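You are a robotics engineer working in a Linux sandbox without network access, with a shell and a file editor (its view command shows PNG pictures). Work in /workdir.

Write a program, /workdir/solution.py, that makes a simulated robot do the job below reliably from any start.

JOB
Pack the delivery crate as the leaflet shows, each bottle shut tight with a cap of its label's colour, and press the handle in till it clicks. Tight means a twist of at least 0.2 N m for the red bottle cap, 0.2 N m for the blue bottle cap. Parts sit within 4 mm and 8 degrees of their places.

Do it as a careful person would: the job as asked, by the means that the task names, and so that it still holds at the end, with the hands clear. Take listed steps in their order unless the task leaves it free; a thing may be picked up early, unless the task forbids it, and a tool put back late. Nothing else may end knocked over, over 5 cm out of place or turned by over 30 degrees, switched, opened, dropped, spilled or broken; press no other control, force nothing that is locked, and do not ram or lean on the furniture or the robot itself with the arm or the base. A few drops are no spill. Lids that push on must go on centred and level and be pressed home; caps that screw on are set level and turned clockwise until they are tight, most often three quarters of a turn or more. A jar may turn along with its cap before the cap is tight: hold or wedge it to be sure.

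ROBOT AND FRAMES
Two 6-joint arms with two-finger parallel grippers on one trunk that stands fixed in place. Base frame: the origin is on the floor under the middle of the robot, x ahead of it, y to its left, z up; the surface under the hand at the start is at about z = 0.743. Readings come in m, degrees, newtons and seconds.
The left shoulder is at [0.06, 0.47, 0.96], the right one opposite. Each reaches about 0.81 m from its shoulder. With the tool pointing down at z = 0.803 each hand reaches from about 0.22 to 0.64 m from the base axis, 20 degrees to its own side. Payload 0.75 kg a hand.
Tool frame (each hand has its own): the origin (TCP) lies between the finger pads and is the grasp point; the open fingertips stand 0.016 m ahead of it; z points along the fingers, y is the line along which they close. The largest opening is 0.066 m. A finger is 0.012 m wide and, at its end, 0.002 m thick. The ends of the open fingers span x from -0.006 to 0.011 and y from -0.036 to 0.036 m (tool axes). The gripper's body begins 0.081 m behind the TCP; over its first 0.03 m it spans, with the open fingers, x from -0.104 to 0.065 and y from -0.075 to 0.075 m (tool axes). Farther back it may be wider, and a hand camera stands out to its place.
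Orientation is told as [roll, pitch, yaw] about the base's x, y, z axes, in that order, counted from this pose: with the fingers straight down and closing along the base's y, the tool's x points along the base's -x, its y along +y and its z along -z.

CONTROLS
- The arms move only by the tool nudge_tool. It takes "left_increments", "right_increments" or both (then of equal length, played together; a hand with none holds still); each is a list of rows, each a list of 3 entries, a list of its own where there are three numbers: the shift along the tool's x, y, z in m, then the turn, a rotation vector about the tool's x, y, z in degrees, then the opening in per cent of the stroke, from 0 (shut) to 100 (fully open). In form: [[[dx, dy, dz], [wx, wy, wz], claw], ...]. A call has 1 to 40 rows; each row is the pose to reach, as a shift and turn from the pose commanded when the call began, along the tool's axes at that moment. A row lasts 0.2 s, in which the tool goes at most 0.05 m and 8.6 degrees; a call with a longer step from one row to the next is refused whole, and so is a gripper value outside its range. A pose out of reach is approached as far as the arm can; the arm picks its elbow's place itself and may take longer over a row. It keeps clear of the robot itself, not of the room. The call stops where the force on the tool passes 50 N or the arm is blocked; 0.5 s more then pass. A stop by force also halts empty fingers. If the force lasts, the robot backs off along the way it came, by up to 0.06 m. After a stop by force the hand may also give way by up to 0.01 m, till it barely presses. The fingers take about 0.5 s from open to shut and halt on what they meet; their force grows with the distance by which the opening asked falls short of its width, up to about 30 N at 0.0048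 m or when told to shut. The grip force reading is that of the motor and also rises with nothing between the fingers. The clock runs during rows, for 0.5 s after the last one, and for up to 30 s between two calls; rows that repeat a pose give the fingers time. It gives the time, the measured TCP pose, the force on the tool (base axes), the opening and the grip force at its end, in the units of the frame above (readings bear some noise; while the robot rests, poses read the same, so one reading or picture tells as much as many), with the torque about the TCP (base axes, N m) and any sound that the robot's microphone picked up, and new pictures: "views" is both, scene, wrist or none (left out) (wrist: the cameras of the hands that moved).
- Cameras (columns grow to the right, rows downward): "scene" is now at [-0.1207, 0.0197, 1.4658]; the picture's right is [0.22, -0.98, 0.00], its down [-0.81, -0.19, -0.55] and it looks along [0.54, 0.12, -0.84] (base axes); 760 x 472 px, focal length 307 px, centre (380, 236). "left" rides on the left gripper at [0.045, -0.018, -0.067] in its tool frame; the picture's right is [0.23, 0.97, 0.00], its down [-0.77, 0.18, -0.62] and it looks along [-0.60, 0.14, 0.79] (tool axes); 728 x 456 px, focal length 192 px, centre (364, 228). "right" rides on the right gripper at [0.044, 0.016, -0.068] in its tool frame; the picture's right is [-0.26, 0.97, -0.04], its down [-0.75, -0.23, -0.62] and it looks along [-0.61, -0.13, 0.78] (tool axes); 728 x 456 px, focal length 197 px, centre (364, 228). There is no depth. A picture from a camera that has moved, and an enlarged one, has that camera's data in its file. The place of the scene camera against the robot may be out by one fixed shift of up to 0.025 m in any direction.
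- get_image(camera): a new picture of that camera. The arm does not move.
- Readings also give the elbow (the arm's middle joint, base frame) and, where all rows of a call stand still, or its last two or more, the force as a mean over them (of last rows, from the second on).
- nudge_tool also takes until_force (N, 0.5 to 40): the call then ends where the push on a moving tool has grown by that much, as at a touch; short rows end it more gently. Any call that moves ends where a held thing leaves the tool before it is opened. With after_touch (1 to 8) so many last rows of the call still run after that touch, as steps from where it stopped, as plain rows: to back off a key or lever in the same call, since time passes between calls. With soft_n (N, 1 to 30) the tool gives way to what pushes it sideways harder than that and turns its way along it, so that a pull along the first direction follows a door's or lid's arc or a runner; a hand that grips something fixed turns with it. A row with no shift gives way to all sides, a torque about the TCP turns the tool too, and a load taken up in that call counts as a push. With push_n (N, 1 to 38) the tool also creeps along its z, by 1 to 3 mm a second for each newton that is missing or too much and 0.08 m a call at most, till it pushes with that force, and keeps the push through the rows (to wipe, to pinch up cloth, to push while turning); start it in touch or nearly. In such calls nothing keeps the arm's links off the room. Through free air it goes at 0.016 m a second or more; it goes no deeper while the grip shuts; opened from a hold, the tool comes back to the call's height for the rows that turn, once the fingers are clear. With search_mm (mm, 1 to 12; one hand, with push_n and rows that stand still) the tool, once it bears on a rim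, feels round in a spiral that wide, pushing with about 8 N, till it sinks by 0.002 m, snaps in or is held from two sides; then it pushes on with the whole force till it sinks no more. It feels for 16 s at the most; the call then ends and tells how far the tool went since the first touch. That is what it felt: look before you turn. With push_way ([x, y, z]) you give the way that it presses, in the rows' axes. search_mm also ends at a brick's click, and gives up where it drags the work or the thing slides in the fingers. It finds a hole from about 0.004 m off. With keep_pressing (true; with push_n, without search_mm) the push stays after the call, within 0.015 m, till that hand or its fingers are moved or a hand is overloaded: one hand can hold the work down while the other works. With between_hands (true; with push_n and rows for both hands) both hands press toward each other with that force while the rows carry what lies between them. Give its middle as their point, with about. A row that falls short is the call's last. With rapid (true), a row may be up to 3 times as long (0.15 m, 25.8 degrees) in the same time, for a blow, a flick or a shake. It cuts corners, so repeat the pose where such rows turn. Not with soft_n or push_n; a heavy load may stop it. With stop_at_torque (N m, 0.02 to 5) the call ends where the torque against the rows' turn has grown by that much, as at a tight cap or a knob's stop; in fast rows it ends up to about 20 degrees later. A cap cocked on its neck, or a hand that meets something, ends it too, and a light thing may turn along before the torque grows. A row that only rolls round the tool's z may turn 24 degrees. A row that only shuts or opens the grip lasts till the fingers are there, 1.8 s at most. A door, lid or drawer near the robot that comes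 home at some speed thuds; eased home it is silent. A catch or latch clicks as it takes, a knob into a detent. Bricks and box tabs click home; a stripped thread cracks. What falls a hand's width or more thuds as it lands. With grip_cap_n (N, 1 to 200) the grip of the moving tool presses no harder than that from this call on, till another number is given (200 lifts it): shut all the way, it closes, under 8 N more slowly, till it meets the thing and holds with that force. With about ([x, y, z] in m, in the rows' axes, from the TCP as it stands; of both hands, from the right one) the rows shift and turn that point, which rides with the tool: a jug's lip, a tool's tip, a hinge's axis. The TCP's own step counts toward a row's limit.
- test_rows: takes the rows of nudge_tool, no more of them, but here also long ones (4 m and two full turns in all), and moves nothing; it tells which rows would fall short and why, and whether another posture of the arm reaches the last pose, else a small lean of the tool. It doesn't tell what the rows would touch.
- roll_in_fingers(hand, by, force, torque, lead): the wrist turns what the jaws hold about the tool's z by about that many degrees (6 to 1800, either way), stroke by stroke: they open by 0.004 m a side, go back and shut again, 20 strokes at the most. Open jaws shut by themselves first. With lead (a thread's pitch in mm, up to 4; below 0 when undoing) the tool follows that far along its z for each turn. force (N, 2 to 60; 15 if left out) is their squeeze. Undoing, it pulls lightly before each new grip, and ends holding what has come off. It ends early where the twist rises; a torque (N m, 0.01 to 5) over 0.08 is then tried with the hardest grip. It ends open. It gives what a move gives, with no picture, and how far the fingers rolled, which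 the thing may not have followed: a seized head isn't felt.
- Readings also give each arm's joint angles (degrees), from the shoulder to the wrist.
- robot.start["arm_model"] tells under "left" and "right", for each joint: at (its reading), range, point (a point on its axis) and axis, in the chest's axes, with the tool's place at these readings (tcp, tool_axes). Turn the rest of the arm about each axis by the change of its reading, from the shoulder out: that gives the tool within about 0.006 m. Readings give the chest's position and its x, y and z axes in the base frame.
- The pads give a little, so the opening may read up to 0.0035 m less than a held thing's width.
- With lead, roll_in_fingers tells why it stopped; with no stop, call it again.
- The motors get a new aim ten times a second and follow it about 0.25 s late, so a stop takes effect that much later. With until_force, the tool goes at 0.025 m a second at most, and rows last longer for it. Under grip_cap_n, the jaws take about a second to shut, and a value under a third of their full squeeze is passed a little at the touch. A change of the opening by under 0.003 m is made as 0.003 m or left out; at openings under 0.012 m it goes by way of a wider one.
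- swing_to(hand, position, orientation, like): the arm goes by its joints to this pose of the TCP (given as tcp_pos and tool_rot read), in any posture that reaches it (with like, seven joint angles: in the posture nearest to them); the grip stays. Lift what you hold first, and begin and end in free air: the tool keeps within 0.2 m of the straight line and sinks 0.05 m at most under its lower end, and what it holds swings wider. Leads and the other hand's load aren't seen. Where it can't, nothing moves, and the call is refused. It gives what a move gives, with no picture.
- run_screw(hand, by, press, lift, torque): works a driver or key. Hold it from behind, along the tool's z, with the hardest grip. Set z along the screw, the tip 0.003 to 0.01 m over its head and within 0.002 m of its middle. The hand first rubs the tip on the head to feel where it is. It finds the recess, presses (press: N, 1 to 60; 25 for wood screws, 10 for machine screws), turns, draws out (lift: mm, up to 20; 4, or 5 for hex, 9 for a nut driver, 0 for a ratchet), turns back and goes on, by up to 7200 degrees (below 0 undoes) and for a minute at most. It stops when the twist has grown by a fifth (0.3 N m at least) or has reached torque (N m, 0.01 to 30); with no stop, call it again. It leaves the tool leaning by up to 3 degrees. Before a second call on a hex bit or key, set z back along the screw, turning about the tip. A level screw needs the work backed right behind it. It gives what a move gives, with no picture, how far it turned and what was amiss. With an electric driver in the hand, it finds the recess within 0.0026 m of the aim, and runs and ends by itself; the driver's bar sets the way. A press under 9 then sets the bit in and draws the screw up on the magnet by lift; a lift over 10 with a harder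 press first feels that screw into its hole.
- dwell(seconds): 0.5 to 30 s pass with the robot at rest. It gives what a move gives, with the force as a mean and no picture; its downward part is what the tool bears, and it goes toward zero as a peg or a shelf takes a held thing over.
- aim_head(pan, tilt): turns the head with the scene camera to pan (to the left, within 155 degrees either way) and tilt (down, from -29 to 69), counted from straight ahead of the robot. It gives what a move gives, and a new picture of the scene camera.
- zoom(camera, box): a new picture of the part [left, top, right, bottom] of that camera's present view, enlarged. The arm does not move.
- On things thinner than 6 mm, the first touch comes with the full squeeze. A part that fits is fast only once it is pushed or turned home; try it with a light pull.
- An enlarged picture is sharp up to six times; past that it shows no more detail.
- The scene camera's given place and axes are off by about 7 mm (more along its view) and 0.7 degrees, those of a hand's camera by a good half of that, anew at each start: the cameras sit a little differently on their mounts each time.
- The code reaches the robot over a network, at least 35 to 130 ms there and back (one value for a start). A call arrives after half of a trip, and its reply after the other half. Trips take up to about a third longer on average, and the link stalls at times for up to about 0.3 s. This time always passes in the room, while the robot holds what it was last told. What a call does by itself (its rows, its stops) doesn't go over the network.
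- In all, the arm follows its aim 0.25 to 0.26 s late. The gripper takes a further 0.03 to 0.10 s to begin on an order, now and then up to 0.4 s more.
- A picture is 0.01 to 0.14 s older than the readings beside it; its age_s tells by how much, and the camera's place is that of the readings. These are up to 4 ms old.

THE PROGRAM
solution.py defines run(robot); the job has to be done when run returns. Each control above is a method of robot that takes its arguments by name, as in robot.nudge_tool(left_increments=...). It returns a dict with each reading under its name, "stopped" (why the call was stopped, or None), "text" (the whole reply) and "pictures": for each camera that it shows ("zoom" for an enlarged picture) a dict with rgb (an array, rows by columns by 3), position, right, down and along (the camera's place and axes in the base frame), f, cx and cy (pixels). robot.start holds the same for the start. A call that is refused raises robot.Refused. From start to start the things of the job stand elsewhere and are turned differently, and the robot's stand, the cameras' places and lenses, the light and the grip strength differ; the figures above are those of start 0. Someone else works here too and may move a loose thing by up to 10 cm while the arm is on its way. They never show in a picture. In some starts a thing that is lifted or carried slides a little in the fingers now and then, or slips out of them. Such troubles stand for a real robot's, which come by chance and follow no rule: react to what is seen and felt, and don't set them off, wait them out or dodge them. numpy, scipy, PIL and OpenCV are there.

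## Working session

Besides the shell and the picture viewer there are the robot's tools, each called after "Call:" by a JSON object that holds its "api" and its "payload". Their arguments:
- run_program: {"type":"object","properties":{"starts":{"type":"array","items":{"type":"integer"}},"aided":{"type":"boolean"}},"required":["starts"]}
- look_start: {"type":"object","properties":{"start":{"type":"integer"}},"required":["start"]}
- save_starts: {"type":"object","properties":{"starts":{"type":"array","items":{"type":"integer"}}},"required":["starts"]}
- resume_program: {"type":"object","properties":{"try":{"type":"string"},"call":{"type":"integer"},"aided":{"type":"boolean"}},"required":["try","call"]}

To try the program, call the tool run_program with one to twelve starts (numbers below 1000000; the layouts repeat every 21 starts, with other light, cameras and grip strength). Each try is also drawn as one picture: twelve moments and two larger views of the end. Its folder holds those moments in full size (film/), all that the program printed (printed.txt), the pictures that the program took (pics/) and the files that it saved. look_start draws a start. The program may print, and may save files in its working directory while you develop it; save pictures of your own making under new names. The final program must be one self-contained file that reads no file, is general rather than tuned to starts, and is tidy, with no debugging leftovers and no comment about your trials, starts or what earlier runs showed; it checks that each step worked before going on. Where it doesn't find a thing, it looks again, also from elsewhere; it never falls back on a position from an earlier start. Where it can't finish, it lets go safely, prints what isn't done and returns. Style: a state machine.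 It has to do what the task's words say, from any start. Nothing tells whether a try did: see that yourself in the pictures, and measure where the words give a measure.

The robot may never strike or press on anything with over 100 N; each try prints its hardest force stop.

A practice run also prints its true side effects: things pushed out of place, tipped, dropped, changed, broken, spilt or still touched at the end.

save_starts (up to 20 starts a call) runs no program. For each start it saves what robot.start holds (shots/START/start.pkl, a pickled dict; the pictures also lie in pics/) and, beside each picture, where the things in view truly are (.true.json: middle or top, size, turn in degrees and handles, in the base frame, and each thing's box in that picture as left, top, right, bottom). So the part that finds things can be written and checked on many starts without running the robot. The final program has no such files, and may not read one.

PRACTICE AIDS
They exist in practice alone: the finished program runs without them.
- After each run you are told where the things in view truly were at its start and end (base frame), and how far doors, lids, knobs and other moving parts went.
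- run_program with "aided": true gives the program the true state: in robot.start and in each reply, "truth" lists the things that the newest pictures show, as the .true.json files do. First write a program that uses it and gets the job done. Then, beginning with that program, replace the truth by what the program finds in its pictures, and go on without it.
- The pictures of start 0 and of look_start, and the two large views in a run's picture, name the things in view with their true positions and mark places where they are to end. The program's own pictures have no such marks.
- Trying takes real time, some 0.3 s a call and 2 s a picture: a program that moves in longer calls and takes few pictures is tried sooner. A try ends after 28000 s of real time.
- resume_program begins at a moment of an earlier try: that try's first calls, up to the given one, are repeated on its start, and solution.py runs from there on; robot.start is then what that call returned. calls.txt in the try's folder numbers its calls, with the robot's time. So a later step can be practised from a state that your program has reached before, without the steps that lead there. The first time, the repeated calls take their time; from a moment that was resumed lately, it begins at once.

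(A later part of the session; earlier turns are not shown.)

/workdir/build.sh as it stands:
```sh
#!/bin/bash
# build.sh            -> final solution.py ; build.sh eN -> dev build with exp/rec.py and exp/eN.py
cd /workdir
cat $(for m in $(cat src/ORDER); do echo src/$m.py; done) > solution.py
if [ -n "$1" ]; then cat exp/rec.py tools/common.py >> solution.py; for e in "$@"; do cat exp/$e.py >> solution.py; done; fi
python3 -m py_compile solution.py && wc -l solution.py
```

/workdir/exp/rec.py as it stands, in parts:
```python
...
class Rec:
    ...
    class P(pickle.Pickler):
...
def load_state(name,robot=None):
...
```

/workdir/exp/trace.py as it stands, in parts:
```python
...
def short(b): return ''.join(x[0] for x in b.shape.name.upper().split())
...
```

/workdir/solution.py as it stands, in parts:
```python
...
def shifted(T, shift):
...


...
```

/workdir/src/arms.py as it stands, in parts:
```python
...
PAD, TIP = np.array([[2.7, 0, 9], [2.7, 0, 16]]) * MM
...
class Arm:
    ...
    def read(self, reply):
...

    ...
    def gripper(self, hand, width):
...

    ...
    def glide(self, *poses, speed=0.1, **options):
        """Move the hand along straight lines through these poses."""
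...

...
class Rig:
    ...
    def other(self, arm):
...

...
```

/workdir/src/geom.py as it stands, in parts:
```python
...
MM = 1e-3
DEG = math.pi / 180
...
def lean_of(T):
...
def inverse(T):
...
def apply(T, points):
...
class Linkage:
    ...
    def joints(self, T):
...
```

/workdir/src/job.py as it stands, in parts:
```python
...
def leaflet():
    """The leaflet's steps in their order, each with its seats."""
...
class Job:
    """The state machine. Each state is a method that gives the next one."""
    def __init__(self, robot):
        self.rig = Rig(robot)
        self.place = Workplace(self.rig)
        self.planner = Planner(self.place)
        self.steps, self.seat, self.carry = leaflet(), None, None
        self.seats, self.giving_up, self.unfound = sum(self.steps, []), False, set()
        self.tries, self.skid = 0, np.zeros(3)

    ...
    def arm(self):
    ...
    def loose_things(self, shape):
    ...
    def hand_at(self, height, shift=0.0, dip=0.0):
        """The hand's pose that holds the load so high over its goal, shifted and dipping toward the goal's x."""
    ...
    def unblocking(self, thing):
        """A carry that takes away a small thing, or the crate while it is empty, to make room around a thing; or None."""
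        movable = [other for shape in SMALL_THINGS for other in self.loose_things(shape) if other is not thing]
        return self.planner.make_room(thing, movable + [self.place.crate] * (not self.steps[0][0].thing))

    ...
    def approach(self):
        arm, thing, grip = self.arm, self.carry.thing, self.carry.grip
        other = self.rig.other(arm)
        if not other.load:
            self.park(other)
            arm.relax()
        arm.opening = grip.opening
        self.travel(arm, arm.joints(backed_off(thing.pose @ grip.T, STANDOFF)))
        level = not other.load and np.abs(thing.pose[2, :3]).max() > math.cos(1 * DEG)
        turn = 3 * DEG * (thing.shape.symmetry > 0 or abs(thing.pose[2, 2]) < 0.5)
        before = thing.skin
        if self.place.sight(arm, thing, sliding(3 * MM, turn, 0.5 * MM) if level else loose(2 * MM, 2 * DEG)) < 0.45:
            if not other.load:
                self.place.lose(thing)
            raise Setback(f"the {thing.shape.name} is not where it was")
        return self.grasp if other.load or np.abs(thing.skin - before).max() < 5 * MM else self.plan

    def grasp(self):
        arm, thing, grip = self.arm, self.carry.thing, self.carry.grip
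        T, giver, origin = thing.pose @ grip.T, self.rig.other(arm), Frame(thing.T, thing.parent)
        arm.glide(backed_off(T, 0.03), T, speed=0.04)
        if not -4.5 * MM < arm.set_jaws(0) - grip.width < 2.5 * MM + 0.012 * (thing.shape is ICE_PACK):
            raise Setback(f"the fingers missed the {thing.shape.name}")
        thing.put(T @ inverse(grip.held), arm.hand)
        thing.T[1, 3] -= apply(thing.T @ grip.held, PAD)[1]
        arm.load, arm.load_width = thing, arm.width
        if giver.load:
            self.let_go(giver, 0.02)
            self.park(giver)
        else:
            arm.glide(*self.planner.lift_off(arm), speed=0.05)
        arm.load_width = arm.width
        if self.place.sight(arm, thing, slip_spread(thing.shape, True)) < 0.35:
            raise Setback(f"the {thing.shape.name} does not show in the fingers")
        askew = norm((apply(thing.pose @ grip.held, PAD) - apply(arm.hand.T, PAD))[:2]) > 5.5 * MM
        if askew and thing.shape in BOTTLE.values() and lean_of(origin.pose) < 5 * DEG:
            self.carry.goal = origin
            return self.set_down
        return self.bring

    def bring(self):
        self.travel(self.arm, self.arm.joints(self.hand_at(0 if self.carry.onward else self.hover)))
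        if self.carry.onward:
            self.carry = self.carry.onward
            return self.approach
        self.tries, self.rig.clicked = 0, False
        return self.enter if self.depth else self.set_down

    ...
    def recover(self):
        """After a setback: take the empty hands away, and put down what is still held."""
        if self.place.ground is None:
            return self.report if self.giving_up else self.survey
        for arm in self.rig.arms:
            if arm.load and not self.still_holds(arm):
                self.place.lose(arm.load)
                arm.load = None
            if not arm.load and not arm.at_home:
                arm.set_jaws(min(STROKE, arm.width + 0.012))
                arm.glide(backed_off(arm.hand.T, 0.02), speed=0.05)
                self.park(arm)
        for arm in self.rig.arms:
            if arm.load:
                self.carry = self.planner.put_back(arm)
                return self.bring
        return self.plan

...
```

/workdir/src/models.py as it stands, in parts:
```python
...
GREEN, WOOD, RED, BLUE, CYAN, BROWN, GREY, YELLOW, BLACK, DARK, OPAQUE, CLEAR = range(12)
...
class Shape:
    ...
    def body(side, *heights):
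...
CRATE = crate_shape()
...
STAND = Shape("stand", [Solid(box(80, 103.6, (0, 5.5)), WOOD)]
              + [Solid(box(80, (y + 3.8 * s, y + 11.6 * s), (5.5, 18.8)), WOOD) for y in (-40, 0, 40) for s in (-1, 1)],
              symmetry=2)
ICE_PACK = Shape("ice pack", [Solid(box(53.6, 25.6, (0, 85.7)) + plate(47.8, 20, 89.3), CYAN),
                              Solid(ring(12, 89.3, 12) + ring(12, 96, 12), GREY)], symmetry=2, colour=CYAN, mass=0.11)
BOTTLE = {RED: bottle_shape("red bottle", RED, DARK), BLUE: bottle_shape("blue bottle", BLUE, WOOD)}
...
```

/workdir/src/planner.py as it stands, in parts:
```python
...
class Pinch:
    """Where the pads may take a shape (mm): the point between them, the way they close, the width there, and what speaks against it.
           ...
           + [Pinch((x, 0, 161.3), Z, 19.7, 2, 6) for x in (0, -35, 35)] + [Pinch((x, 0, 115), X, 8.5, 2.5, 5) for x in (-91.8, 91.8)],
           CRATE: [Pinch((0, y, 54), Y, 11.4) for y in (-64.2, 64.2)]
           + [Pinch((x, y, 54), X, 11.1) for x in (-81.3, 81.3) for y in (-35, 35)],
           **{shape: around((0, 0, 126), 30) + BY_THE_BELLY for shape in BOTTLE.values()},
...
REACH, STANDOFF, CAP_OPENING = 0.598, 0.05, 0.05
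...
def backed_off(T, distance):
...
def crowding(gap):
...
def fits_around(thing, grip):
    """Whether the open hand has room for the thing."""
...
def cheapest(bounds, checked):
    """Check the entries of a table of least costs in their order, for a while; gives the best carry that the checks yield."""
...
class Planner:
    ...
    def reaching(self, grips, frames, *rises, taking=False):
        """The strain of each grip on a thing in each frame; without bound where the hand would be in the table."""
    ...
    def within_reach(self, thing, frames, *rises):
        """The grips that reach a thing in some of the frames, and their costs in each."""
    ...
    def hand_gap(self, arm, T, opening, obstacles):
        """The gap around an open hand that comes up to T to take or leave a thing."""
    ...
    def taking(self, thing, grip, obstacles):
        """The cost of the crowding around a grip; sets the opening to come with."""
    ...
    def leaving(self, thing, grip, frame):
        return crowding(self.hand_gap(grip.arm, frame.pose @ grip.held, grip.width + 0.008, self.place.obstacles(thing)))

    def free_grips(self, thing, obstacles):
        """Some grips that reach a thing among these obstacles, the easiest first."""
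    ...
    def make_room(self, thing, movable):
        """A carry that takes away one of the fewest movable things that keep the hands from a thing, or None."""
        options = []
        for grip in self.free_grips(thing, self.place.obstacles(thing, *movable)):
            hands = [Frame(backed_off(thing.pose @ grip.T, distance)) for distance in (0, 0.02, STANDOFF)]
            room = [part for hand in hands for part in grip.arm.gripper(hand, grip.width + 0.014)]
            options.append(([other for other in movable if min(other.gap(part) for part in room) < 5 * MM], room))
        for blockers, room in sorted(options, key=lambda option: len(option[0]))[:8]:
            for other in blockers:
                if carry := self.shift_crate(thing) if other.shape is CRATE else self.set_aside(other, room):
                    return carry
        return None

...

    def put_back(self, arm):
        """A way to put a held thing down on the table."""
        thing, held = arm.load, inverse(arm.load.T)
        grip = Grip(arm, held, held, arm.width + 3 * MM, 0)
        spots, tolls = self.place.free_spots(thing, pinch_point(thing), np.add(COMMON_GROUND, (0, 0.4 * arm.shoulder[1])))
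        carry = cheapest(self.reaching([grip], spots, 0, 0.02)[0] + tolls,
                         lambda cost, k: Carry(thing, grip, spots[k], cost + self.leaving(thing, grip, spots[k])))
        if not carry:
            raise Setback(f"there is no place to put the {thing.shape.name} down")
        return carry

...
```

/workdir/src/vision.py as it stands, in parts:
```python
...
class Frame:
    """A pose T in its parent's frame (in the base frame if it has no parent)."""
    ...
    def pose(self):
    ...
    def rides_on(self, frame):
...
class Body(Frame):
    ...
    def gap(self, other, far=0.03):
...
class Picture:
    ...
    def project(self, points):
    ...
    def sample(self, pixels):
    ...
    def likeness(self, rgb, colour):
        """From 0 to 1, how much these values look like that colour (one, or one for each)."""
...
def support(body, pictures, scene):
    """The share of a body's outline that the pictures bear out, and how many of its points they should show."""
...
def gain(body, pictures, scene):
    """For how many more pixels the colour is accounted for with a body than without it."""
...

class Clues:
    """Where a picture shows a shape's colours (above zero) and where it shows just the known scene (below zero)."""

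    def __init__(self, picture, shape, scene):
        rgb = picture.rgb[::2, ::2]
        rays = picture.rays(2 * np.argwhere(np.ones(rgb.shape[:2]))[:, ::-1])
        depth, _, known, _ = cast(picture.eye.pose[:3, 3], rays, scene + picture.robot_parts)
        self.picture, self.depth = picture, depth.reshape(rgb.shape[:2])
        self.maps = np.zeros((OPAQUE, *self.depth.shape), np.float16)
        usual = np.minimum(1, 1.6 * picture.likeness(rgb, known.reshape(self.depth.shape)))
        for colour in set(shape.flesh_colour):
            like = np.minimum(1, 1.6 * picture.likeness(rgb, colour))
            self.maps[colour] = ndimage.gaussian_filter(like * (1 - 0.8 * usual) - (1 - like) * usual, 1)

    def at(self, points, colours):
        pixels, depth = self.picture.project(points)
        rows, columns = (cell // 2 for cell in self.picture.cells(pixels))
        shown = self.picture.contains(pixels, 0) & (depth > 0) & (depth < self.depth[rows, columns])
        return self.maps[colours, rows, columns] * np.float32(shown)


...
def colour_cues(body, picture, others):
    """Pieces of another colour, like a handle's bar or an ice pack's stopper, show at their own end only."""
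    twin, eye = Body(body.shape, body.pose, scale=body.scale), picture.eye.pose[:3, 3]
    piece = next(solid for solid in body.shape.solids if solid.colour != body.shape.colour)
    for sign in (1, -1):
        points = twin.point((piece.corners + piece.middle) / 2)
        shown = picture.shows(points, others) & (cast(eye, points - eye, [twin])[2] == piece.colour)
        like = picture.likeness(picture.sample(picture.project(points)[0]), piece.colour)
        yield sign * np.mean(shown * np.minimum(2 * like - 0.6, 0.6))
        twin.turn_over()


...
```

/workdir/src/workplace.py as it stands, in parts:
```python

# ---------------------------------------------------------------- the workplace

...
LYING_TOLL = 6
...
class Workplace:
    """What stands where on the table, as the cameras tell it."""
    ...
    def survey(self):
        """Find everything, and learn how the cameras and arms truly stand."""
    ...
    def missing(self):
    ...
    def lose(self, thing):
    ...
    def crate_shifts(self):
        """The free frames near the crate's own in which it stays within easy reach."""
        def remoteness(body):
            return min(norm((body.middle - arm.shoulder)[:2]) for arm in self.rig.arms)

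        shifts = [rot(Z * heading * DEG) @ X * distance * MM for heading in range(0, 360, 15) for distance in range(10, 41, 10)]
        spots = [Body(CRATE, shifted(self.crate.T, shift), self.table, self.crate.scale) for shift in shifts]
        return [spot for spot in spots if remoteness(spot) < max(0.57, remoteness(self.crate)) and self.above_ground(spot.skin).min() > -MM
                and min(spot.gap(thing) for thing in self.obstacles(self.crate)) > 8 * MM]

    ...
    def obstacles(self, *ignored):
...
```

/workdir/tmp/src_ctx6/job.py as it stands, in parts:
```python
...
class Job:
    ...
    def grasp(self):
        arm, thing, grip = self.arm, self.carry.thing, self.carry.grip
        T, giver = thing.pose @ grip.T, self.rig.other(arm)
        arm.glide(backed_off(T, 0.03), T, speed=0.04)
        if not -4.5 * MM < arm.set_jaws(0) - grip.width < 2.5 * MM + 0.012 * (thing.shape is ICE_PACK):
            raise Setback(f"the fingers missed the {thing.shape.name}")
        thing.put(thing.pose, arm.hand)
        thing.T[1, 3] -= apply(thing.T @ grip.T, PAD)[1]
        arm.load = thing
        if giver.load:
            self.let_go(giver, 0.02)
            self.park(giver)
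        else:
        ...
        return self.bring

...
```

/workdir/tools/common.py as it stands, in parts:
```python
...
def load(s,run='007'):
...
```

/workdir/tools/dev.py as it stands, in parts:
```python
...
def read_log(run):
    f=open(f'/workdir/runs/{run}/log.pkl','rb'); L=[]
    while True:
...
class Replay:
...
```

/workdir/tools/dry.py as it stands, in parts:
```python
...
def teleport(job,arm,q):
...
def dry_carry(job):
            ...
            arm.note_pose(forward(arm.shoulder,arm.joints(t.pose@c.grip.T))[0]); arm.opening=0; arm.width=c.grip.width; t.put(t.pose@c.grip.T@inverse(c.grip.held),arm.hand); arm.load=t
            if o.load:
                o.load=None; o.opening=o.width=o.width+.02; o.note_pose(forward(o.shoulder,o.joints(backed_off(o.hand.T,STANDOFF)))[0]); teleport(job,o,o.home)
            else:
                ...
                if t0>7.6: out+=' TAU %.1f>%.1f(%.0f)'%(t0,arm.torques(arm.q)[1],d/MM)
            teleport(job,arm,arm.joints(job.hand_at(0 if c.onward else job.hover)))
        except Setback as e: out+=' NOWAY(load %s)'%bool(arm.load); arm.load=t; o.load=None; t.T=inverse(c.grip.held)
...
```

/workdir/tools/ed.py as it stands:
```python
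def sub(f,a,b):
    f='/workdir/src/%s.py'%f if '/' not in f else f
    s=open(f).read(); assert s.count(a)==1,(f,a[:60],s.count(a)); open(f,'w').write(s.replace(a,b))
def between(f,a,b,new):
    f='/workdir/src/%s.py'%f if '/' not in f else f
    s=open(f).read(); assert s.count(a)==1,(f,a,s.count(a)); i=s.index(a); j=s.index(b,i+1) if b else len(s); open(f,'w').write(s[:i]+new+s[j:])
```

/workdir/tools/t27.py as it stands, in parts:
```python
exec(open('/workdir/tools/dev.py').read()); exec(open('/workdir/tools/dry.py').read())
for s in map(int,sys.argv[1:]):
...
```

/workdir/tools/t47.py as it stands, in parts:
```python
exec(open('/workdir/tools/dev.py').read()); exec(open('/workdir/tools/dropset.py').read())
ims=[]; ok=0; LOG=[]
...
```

```bash
cd /workdir/tools && cat > t89.py <<'E'
# replay surveys; print support and assurance
exec(open('/workdir/tools/dev.py').read())
def read_log(run):
    f=open(f'/workdir/runs/{run}/log.pkl','rb'); return [pickle.load(f) for _ in range(58)]
_p=Workplace.proves_upended; OUT=[]
def pu(w,t,p):
    r=_p(w,t,p); s=support(t,p,w.things)[0]
    if t.shape not in (CRATE,STAND,*BOTTLE.values()) and (r or t.assurance<1.5) or s<.7: OUT.append('%s%s %.1f s%.2f'%(short(t),' FLIP'*int(r),t.assurance,s))
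    return r
Workplace.proves_upended=pu
for run in sys.argv[1:]:
    R=Replay(run); job=Job(R); OUT.clear()
    try: job.survey()
    except BaseException as e: print(run,'fails',repr(e)); continue
    print(run,[s.name for s in job.place.missing()],' | '.join(OUT),flush=True)
E
export OMP_NUM_THREADS=1; (python3 t89.py 051_start52{50,52,53,55,59,60,65,69} 050_start42{03,06,07,08} > ../tmp/a.txt 2>&1 &  timeout 570 python3 t47.py p5 13 14 15 16 17 18 19 20 > ../tmp/b.txt 2>&1; wait); cat ../tmp/a.txt ../tmp/b.txt
```

```text
Still running in the background as job /tmp/bash_jobs.1000/d90fe47ed4ce (pid 17184).
```

```bash
cd /workdir; cat tmp/a.txt tmp/b.txt
```

```text
051_start5250 [] 
051_start5252 [] H -0.4 s0.65 | BB 0.0 s0.69 | BB 0.0 s0.54
051_start5253 [] 
051_start5255 [] 
051_start5259 [] BB 0.0 s0.65
051_start5260 [] 
051_start5265 [] BB 0.0 s0.66
051_start5269 [] RB 0.0 s0.49
050_start4203 [] BB 0.0 s0.65 | RB 0.0 s0.70
050_start4206 [] 
050_start4207 [] RB 0.0 s0.70
050_start4208 [] BB 0.0 s0.68
13 ice pack      d   2 lean  90/ 90 [0.69 0.65 0.64] 8s
15 blue bottle   d   1 lean   0/  0 [0.65 0.62 0.61] 47s
16 short divider d   2 lean   5/175 [0.8  0.76 0.35] 7s
16 short divider none [0.49 0.47 0.47] 33s
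17 blue bottle   d   1 lean   0/  0 [0.69 0.68 0.5 ] 37s
```

```bash
cd /workdir && cat > tmp/edit.py <<'E'
from ed import *
sub('vision','''        like = picture.likeness(picture.sample(picture.project(points)[0]), piece.colour)
        yield sign * np.mean(shown * np.minimum(2 * like - 0.6, 0.6))
''','''        rgb = picture.sample(picture.project(points)[0])
        like, bare = (np.minimum(1.5 * picture.likeness(rgb, colour), 0.6) for colour in (piece.colour, GREEN))
        yield sign * np.mean(shown * (like - bare))
''')
sub('vision','''    """Pieces of another colour, like a handle's bar or an ice pack's stopper, show at their own end only."""''','''    """A piece of another colour, like a handle's bar or an ice pack's stopper, hides the table at its own end only."""''')
E
PYTHONPATH=tools python3 tmp/edit.py; cd tools; export OMP_NUM_THREADS=1; ( (python3 t89.py 051_start52{50,52}; python3 t88.py 051_start52{52,65}) > ../tmp/a.txt 2>&1 &  timeout 560 python3 t47.py p5 18 19 20 > ../tmp/b.txt 2>&1; wait); cut -c1-400 ../tmp/a.txt ../tmp/b.txt; grep -n "gain" ../src/*.py
```

```text
051_start5250 [] 
051_start5252 [] IP 1.0 s0.89 | H FLIP 3.2 s0.66 | BB 0.0 s0.69 | BB 0.0 s0.54
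051_start5252 LD 0.0/1.3 SD 0.0/0.8 IP 0.0/0.3 RC 1.0/1.2 BC 0.9/1.0 H -2.3/-2.0 [(956, 'H', 'a', [-0.9, -1.1, -0.3]), (964, 'H', 'g', [-0.8, -1.2, 0.0]), (972, 'H', 'a', [-0.7, 0.0, -0.9])]
051_start5265 LD 1.4/2.2 SD 0.3/1.8 IP 0.5/0.8 RC 0.9/1.0 BC 1.0/1.4 H 0.6/2.6 []
18 red bottle    d   1 lean  72/ 71 [0.68 0.68 0.68] 32s
18 red cap none [0.31 0.28 0.26] 22s
18 blue cap none [0.22 0.22 0.2 ] 26s
19 blue bottle   d   0 lean  90/ 90 [0.69 0.67 0.49] 36s
20 long divider none [0.53 0.42 0.42] 34s
ok 17
../src/arms.py:56:        """The torque against a clockwise turn about the upright, as the wrist's last joint feels it."""
../src/arms.py:194:        self.gains = dict.fromkeys(self.lenses, np.ones(3))
../src/arms.py:233:        return Picture(data, self.eye(arm), self.gains[camera], self.parts())
../src/arms.py:237:        self.gains[camera] = self.gains[camera] * self.shoot(arm).colour_cast(table)
../src/job.py:232:    def again(self, state, trouble):
../src/job.py:271:        return self.again(self.enter, "catches on the rim")
../src/job.py:287:        return self.again(self.sink, "does not go home")
../src/job.py:386:        """Look at the thing in the present seat. Where it is gone or stands proud, the seat counts as empty again."""
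../src/planner.py:7:    """Where the pads may take a shape (mm): the point between them, the way they close, the width there, and what speaks against it.
../src/planner.py:234:        gains = np.array([spot.gap(thing, 0.3) for spot in spots]) - crate.gap(thing, 0.3)
../src/planner.py:235:        return self.carry(crate, spots, 0.02, np.where(gains > 5 * MM, -80 * gains, np.inf))
../src/vision.py:104:    def __init__(self, data, eye, gains, robot_parts):
../src/vision.py:107:        self.rgb = cv2.GaussianBlur(data["rgb"].astype(np.float32) * np.float32(gains), (0, 0), 0.7)
../src/vision.py:113:        """The gains that give the table its usual green."""
../src/vision.py:506:def gain(body, pictures, scene):
```

```bash
cd /workdir && cat > tmp/edit.py <<'E'
from ed import *
s=open('/workdir/src/vision.py').read()
s=s[:s.index('def gain(')]+s[s.index('class Clues:'):]
open('/workdir/src/vision.py','w').write(s)
sub('planner','''    def put_back(self, arm):
        """A way to put a held thing down on the table."""''','''    def put_back(self, arm, origin):
        """A way to put a held thing down on a free spot, else in the frame that it came from."""''')
sub('planner','''        carry = cheapest(self.reaching([grip], spots, 0, 0.02)[0] + tolls,''','''        spots.append(origin)
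        carry = cheapest(self.reaching([grip], spots, 0, 0.02)[0] + np.r_[tolls, 2 * LYING_TOLL],''')
sub('job','self.planner.put_back(arm)','self.planner.put_back(arm, self.origin)')
sub('job','''        T, giver, origin = thing.pose @ grip.T, self.rig.other(arm), Frame(thing.T, thing.parent)
''','''        T, giver = thing.pose @ grip.T, self.rig.other(arm)
        if not giver.load:
            self.origin = Frame(inverse(self.place.table.T) @ thing.pose, self.place.table)
''')
sub('job','''lean_of(origin.pose) < 5 * DEG:
            self.carry.goal = origin''','''lean_of(self.origin.pose) < 5 * DEG:
            self.carry.goal = self.origin''')
sub('job','self.steps, self.seat, self.carry = leaflet(), None, None','self.steps, self.seat, self.carry, self.origin = leaflet(), None, None, None')
E
PYTHONPATH=tools python3 tmp/edit.py; cd tools; cat dmc.py dmc2.py; cat > t90.py <<'E'
exec(open('/workdir/tools/dev.py').read())
job,_=load_state('/workdir/runs/050_start4208/s362.pkl'); w=job.place; P=job.planner
t=job.loose_things(ICE_PACK)[0]; print(t.pose, [(short(o),round(t.gap(o,.1)/MM)) for o in w.things if o is not t and t.gap(o,.1)<.1])
g,c=P.within_reach(t,[t],0,.03); print(len(g))
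ok=[(x,P.taking(t,x,[w.rig.platform]),P.taking(t,x,w.obstacles(t))) for x in g if fits_around(t,x)]
print(len(ok),sum(a<9 for _,a,b in ok),sum(b<9 for _,a,b in ok))
for x,a,b in ok:
    if a<9: print('%.0f'%(x.width/MM),(apply(x.T,PAD)/MM).round(),'tilt %.0f'%(180-lean_of(t.pose@x.T)/DEG),a,b)
E
python3 t90.py | head -30
```

```text
# drop Monte Carlo: dmc.py first last [kinds] ; failing cases go to tmp/dmc/
import sys; _a=sys.argv; sys.argv=['x']
exec(open('/workdir/tools/mc.py').read().split("if __name__")[0])
os.makedirs('/workdir/tmp/dmc',exist_ok=True)
def fork(job): n='/tmp/fork%d.pkl'%os.getpid(); save_state((job,''),n); return load_state(n)[0]
def drop(job,route,rnd):
    w,t=job.place,job.carry.thing; s=t.shape
    rests=[ON_FACE,ON_FACE.T] if s in (*DIVIDERS,HANDLE) else [UPRIGHT,rot(X*math.pi)] if s in CAP.values() else [ON_FACE,ON_FACE,ON_SIDE,UPRIGHT]
    for _ in range(300):
        T0=route[rnd.integers(len(route))]; p=apply(T0,s.middle*t.scale); h=p[2]-w.table.T[2,3]; p=p+rnd.normal(size=3)*(.015+.2*h)
        R=rot(Z*(yaw_of(T0)+rnd.normal()*(.5 if s in (*DIVIDERS,HANDLE) else 9)))@rests[rnd.integers(len(rests))]
        t.put(pose(p-R@s.middle*t.scale,R),w.table); t.put(w.laid_down(t),w.table)
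        if s in DIVIDERS and (abs(apply(inverse(w.crate.pose),t.middle)[:2])<(.075,.06)).all(): t.T=shifted(t.T,Z*(RIM+.3)*job.mm)
        if w.inside_edge(t.middle)>0 and min(t.gap(o) for o in w.things if o is not t)>-.0005 and not any(t.overlaps(o) for o in w.things if o is not t) and w.above_ground(t.skin).min()>-.002: return True
def chain(j,t):
    out=''
    while t.parent is j.place.table:
        try:
            if j.plan().__name__!='approach': break
            c=j.carry; out+=' |%s[%.0f]%s'%(short(c.thing),c.cost,dry_carry(j))
        except Setback as e: return out+' |FAIL %s'%t.middle[:2].round(2)
    return out
if _a[0]=='dmc.py':
  for k in range(int(_a[1]),int(_a[2])):
    job=sample(k,1); rnd=np.random.default_rng(k); n=0
    while job.plan().__name__=='approach':
        j=fork(job); ROUTES.clear(); dry_carry(job); n+=1; t=j.carry.thing
        if (len(_a)<4 or short(t) in _a[3:]) and ROUTES and drop(j,sum(ROUTES,[]),rnd):
            for a in j.rig.arms: a.note_pose(forward(a.shoulder,a.home)[0])
            save_state((j,''),f'/workdir/tmp/dmc/{k}_{n}_{short(t)}.pkl'); t0=time.time(); m=t.middle; lean=lean_of(t.pose)/DEG
            e=[min(j.place.inside_edge(apply(T,t.shape.middle)) for T in r)/MM for r in ROUTES]
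            print(f'{k}_{n}_{short(t)}','edge%.0f'%min(e),(m/MM).round().astype(int),'lean %.0f'%lean,chain(j,t),'%.0fs'%(time.time()-t0),flush=True)
# rerun saved drop cases: dmc2.py names...
import sys; _n=sys.argv[1:]
exec(open('/workdir/tools/dmc.py').read())
for name in _n:
    j,_=load_state(f'/workdir/tmp/dmc/{name}.pkl'); t=j.carry.thing; t0=time.time(); print(name,(t.middle/MM).round().astype(int),'l%.0f'%(lean_of(t.pose)/DEG),chain(j,t).replace('table','T')[:230],'%.0fs'%(time.time()-t0),flush=True)
[[-0.27  0.   -0.96  0.66]
 [-0.96 -0.    0.27  0.15]
 [ 0.    1.    0.    0.75]
 [ 0.    0.    0.    1.  ]] [('C', 1), ('IP', 55), ('BB', 57), ('LD', 57), ('SD', 77), ('SD', 48)]
32
32 20 0
56 [ 0.  0. 76.] tilt 50 1.0314592993524485 inf
56 [ 0.  0. 76.] tilt 40 1.0900402036041168 inf
56 [ 0.  0. 76.] tilt 30 1.0964259151815996 inf
56 [ 0.  0. 76.] tilt 20 1.0112209375174792 inf
56 [ 0.  0. 76.] tilt 10 0.9290261664644537 inf
56 [ 0.  0. 76.] tilt 10 0.9119615549082708 inf
56 [ 0.  0. 76.] tilt 20 0.9683608647096789 inf
56 [ 0.  0. 76.] tilt 30 1.0368732005457557 inf
56 [ 0.  0. 76.] tilt 40 0.9883004428207914 inf
56 [ 0.  2. 19.] tilt 40 0.7864415041499329 inf
56 [ 0.  3. 18.] tilt 30 0.7559418161785119 inf
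56 [ 0.  3. 18.] tilt 30 0.7248376171287487 inf
56 [ 0.  2. 19.] tilt 40 0.7433315101998494 inf
56 [ 0.  2. 49.] tilt 50 0.8010471022485433 inf
56 [ 0.  2. 49.] tilt 40 0.7864415041499329 inf
56 [ 0.  3. 49.] tilt 30 0.7559418161785119 inf
56 [ 0.  3. 48.] tilt 20 0.7144781481111632 inf
56 [ 0.  3. 48.] tilt 20 0.6956090685696745 inf
56 [ 0.  3. 49.] tilt 30 0.7248376171287487 inf
56 [ 0.  2. 49.] tilt 40 0.7433315101998494 inf
```

```bash
cd /workdir && cat > tmp/edit.py <<'E'
from ed import *
sub('planner','''           CRATE: [Pinch((0, y, 54), Y, 11.4) for y in (-64.2, 64.2)]
''','''           CRATE: [Pinch((0, y, 54), Y, 11.4) for y in (-64.2, 64.2)] + [Pinch((x, 0, 49), Y, 29, 1, 5) for x in (-97, 97)]
''')
sub('planner','return self.carry(crate, spots, 0.02, np.where','return self.carry(crate, spots, 0, np.where')
sub('workplace','''min(spot.gap(thing) for thing in self.obstacles(self.crate)) > 8 * MM]''','''min(spot.gap(thing) for thing in self.obstacles() if not thing.rides_on(self.crate)) > 8 * MM]''')
sub('planner','''        return crowding(self.hand_gap(grip.arm, frame.pose @ grip.held, grip.width + 0.008, self.place.obstacles(thing)))''','''        obstacles = [other for other in self.place.obstacles() if not other.rides_on(thing)]
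        return crowding(self.hand_gap(grip.arm, frame.pose @ grip.held, grip.width + 0.008, obstacles))''')
sub('job','''        """A carry that takes away a small thing, or the crate while it is empty, to make room around a thing; or None."""''','''        """A carry that takes away a small thing or the crate to make room around a thing, or None."""''')
sub('job','movable + [self.place.crate] * (not self.steps[0][0].thing))','movable + [self.place.crate])')
sub('planner','''        options = []
        for grip in self.free_grips(thing, self.place.obstacles(thing, *movable)):
            hands = [Frame(backed_off(thing.pose @ grip.T, distance)) for distance in (0, 0.02, STANDOFF)]
            room = [part for hand in hands for part in grip.arm.gripper(hand, grip.width + 0.014)]
            options.append(([other for other in movable if min(other.gap(part) for part in room) < 5 * MM], room))
''','''        options, obstacles = [], self.place.obstacles(thing)
        for grip in self.free_grips(thing, [body for body in obstacles if not any(map(body.rides_on, movable))]):
            hands = [Frame(backed_off(thing.pose @ grip.T, distance)) for distance in (0, 0.02, STANDOFF)]
            room = [part for hand in hands for part in grip.arm.gripper(hand, grip.width + 0.014)]
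            near = [body for body in obstacles if min(body.gap(part) for part in room) < 5 * MM]
            options.append(([other for other in movable if any(body.rides_on(other) for body in near)], room))
''')
sub('job','''        arm.load, arm.load_width = thing, arm.width
        if giver.load:''','''        arm.load, arm.load_width = thing, arm.width
        if thing is self.place.crate:
            return self.slide
        if giver.load:''')
sub('job','''    def bring(self):''','''    def slide(self):
        """Draw the crate over the table, as it may be too heavy to lift."""
        with contextlib.suppress(Setback):
            self.arm.glide(self.hand_at(0), speed=0.02)
        return self.release

    def bring(self):''')
E
PYTHONPATH=tools python3 tmp/edit.py; ls -t tmp/*.txt | head -12; grep -l FAIL tmp/*.txt | xargs ls -lt | head; ls tmp/dmc | wc -l
```

```text
tmp/b.txt
tmp/a.txt
tmp/mc_a.txt
tmp/mc_b.txt
tmp/dmc_b.txt
tmp/dmc_a.txt
tmp/t27b.txt
tmp/t27a.txt
tmp/mc_c.txt
tmp/layouts.txt
-rw-r--r-- 1 agent agent 18437 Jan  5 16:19 tmp/dmc_b.txt
-rw-r--r-- 1 agent agent 15580 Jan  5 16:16 tmp/dmc_a.txt
444
```

```bash
cd /workdir && cat > tmp/edit.py <<'E'
from ed import *
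sub('job','''            if not other.load:
                self.place.lose(thing)''','''            if not other.load and thing is not self.place.crate:
                self.place.lose(thing)''')
E
PYTHONPATH=tools python3 tmp/edit.py; python3 - <<'E'
s=open('/workdir/tools/dry.py').read()
s=s.replace("            if o.load:\n","            if t.shape is CRATE: pass\n            elif o.load:\n").replace("            teleport(job,arm,arm.joints(job.hand_at(0 if","            if t.shape is not CRATE: teleport(job,arm,arm.joints(job.hand_at(0 if")
open('/workdir/tools/dry.py','w').write(s)
E
cat exp/rec.py | sed -n '25,45p'; cat tmp/dmc_a.txt tmp/dmc_b.txt | wc -l; F=$(cat tmp/dmc_a.txt tmp/dmc_b.txt | grep "FAIL\|NOWAY" | cut -d' ' -f1); echo $F | wc -w; cd tools; export OMP_NUM_THREADS=1; A=$(echo "$F" | awk 'NR%2'); B=$(echo "$F" | awk 'NR%2==0'); (timeout 560 python3 dmc2.py $A > ../tmp/a.txt 2>&1 & timeout 560 python3 dmc2.py $B > ../tmp/b.txt 2>&1; wait); cut -c1-170 ../tmp/a.txt ../tmp/b.txt
```

```text
    for k,v in list(globals().items()):
        if isinstance(v,type) and v.__module__==Frame.__module__ or isinstance(v,Shape) and k.isupper(): d[k]=v
        elif isinstance(v,dict) and k.isupper(): d.update({f'{k}[{a}]':b for a,b in v.items() if isinstance(b,Shape)})
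    return d
def save_state(obj,name):
    ids={id(v):k for k,v in _named().items()}
    class P(pickle.Pickler):
        def persistent_id(s,o): return 'ROBOT' if type(o).__name__ in('Rec','Replay') else ids.get(id(o))
    with open(name,'wb') as f: P(f).dump(obj)
def load_state(name,robot=None):
    d=_named(); d['ROBOT']=robot
    class U(pickle.Unpickler):
        def persistent_load(s,k): return d[k]
    o=U(open(name,'rb')).load()
    if isinstance(o,tuple) and hasattr(o[0],'place'): o[0].place.__dict__.setdefault('last_seen',{}); o[0].place.__dict__.setdefault('random',np.random.default_rng(0))
    if isinstance(o,tuple) and hasattr(o[0],'rig'): [a.__dict__.setdefault('press',0.0) for a in o[0].rig.arms]
    if isinstance(o,tuple) and hasattr(o[0],'rig'): o[0].__dict__.setdefault('skid',np.zeros(3))
    return o
def extra(r): return [l for l in r['text'].split('\n') if l and not l.startswith(('left','right','chest','head','time'))]
UN=np.r_[[MM]*3,[DEG]*3]
def shots(name,w,pics,bodies=None):
342
28
7_14_H [ 262 -157  751] l90  |H[6] r w8 t10/35>air l w19 t38/31>SEAT 3s
9_7_BB [ 598 -306  776] l90  |BB[3] r w31 t50/50>SEAT TAU 8.2>7.3(60) |RB[1] l w31 t30/30>SEAT |BB[25] r w55 t20/70>T0 |BB[1] r w31 t30/30>SEAT 12s
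21_5_IP [662  65 755] l90  |FAIL [0.66 0.07] 8s
22_14_H [278 -22 755] l90  |H[5] r w21 t10/71>air l w21 t42/25>SEAT 4s
24_14_H [238  18 751] l90  |H[6] r w20 t20/49>air l w20 t47/20>SEAT 3s
27_1_LD [394 356 750] l90  |LD[8] l w46 t0/40>air r w6 t50/29>air l w6 t42/10>SEAT 7s
15_8_RB [672  44 758] l90  |FAIL [0.67 0.04] 1s
16_5_IP [ 618 -138  748] l90  |FAIL [ 0.62 -0.14] 7s
17_12_BC [538   8 746] l180  |C[-1] l w27 t20/20>T0 |BC[7] r w33 t35/91>air l w33 t51/20>SEAT 46s
20_4_IP [709 151 746] l90  |IP[4] r w24 t10/10>T0 |IP[2] l w24 t30/30>SEAT |FAIL [0.71 0.15] 13s
29_14_RC [574  11 743] l180  |RC[2] l w37 t15/15>SEAT |C[-1] l w30 t20/20>T0 |C[-1] l w30 t20/20>T0 |RC[7] r w37 t45/58>air l w37 t78/5>SEAT 63s
31_6_IP [666 -82 745] l90  |FAIL [ 0.67 -0.08] 7s
32_8_BB [655 -43 762] l90  |C[-2] l w11 t10/10>T0 |C[-1] l w11 t10/10>T0 |FAIL [ 0.65 -0.04] 19s
33_7_IP [595  27 760] l90  |C[-1] l w10 t0/0>T0 |IP[11] l w50 t40/66>air r w24 t37/35>air l w24 t48/10>SEAT 15s
8_16_H [264 -95 745] l90  |H[5] r w9 t0/38>air l w21 t28/30>SEAT 3s
9_9_BB [637 -20 776] l90  |C[-1] l w11 t10/10>T0 |C[-0] l w11 t10/10>T0 |FAIL [ 0.64 -0.02] 18s
22_7_BB [646  49 773] l90  |RB[3] l w32 t30/30>T0 TAU 8.2>7.3(60) |C[-1] l w12 t0/0>T0 |BB[37] l w58 t50/50>T90 TAU 8.3>7.4(80) |BB[23] r w32 t33/60>SEAT 13s
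23_11_BC [588  57 748] l0  |BC[2] l w34 t20/20>SEAT |C[-1] l w28 t20/20>T0 |C[-1] l w28 t20/20>T0 |BC[3] l w34 t30/30>SEAT 58s
25_14_H [257 -27 742] l90  |H[5] r w8 t0/57>air l w19 t19/15>SEAT 3s
27_4_IP [417 284 759] l90  |IP[0] l w25 t0/0>SEAT |C[-2] l w11 t0/0>T0 |IP[5] l w52 t40/50>T0 |IP[0] l w25 t0/0>SEAT 29s
15_11_RC [660 -56 739] l0  |RC[3] l w35 t35/35>SEAT |FAIL [ 0.66 -0.06] 17s
16_15_H [278  72 745] l90  |H[6] r w18 t20/49>air l w18 t47/20>SEAT 3s
18_4_IP [663 -53 745] l90  |IP[11] r w24 t60/60>T0 |IP[1] l w24 t0/0>SEAT |FAIL [ 0.66 -0.05] 14s
20_15_H [262 -39 743] l90  |H[5] r w8 t0/57>air l w19 t18/18>SEAT 3s
30_10_RB [ 557 -188  776] l90  |RB[23] r w55 t10/80>T0 |RB[1] l w31 t30/30>SEAT TAU 7.7>7.4(20) 12s
32_3_SD [554 143 738] l90  |C[-2] l w11 t10/10>T0 |SD[9] l w47 t10/53>air r w6 t46/30>SEAT 11s
33_1_C [507 210 813] l90  |LD[9] l w6 t10/10>T0 |IP[4] l w24 t40/40>T0 |IP[3] l w24 t0/0>T0 |BB[3] r w28 t40/40>T0 |BB[2] r w28 t40/40>T0 |BB[2] r w28 t20/20>T0 |BB[2] r 
33_11_BB [625 131 773] l90  |C[-2] l w10 t10/10>T0 |BB[27] l w50 t30/30>T90 |BB[18] r w50 t50/40>T0 |BB[1] l w28 t20/20>SEAT 9s
```

```bash
cd /workdir && cat exp/e20.py; sed -i "s/    if isinstance(o,tuple) and hasattr(o\[0\],'rig'): o\[0\].__dict__.setdefault('skid',np.zeros(3))/    if isinstance(o,tuple) and hasattr(o[0],'rig'): o[0].__dict__.setdefault('skid',np.zeros(3)); o[0].__dict__.setdefault('origin',None)/" exp/rec.py; sed -n '360,364p' runs/050_start4208/calls.txt
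```

```text
CASES=[('030_start6',559),('034_start13',716),('034_start15',823)]
def run(robot):
    def miss(c):
        j,_=load_state('/workdir/runs/%s/s%d.pkl'%c); return sum(abs(a.q-joints_for(a.shoulder,a.pose_in(robot.start))).max() for a in j.rig.arms)
    R,job,name=resume(robot,*min(CASES,key=miss),pics=False,stop=lambda j,n:n=='plan' and sum(s.done for s in j.seats)>done)
    done=sum(s.done for s in job.seats); drive(R,job,name)
360 463.2 s zoom
361 463.3 s get_image
362 463.5 s get_image
363 480.1 s zoom
364 480.2 s get_image
```

```bash
cd /workdir && sed -i "1s/.*/CASES=[('050_start4208',358)]/" exp/e20.py && sed -n '357,358p' runs/050_start4208/calls.txt && ./build.sh trace e20
```

```text
357 461.1 s nudge_tool
358 462.1 s nudge_tool
2628 solution.py
```

Call:
{"api": "resume_program", "payload": {"try": "050_start4208", "call": 358, "aided": true}}

```text
start 4208: the program ran to its end; ended at 675 s after 153 calls; force stops 0; side effects: none; picture: runs/052_start4208/film.png
truly, at the start (base frame, m): long divider middle [0.474, 0.322, 0.766], turned -110.0 degrees; short divider middle [0.435, 0.336, 0.766], turned 70.0 degrees; ice pack middle [0.686, 0.198, 0.784], turned -112.0 degrees; short divider middle [0.396, 0.35, 0.766], turned -110.0 degrees; ice pack middle [0.651, 0.297, 0.784], turned 4.0 degrees; black coffee bottle middle [0.655, -0.054, 0.806], turned 112.0 degrees; black coffee bottle middle [0.546, -0.164, 0.806], turned -92.0 degrees; milk coffee bottle middle [0.632, 0.035, 0.806], turned -133.0 degrees; milk coffee bottle middle [0.325, -0.023, 0.806], turned -104.0 degrees; red bottle cap middle [0.63, 0.152, 0.743], turned 143.0 degrees; red bottle cap middle [0.368, 0.163, 0.743], turned -96.0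 degrees; blue bottle cap middle [0.283, -0.087, 0.743], turned -35.0 degrees; blue bottle cap middle [0.373, 0.074, 0.743], turned -50.0 degrees; carrying handle middle [0.391, -0.19, 0.744], turned -103.0 degrees; slotted stand middle [0.435, 0.336, 0.744], turned -110.0 degrees; delivery crate middle [0.496, 0.079, 0.768], turned -97.0 degrees
truly, at the end (base frame, m): long divider middle [0.481, 0.073, 0.77], turned 88.0 degrees; short divider middle [0.48, 0.056, 0.77], turned 178.0 degrees; ice pack middle [0.449, 0.074, 0.794], turned 88.0 degrees; short divider middle [0.481, 0.091, 0.77], turned -2.0 degrees; ice pack middle [0.513, 0.072, 0.794], turned 89.0 degrees; black coffee bottle middle [0.655, -0.054, 0.806], turned 112.0 degrees; black coffee bottle middle [0.546, -0.164, 0.806], turned -92.0 degrees; milk coffee bottle middle [0.632, 0.035, 0.806], turned -133.0 degrees; milk coffee bottle middle [0.325, -0.023, 0.806], turned -104.0 degrees; red bottle cap middle [0.334, 0.252, 0.743], turned 4.0 degrees; red bottle cap middle [0.368, 0.163, 0.743], turned -96.0 degrees; blue bottle cap middle [0.283, -0.087, 0.743], turned -35.0 degrees; blue bottle cap middle [0.373, 0.074, 0.743], turned -50.0 degrees; carrying handle middle [0.391, -0.19, 0.744], turned -103.0 degrees; delivery crate middle [0.48, 0.073, 0.768], turned -92.0 degrees; slotted stand middle [0.433, 0.337, 0.744], turned -111.0 degrees
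```

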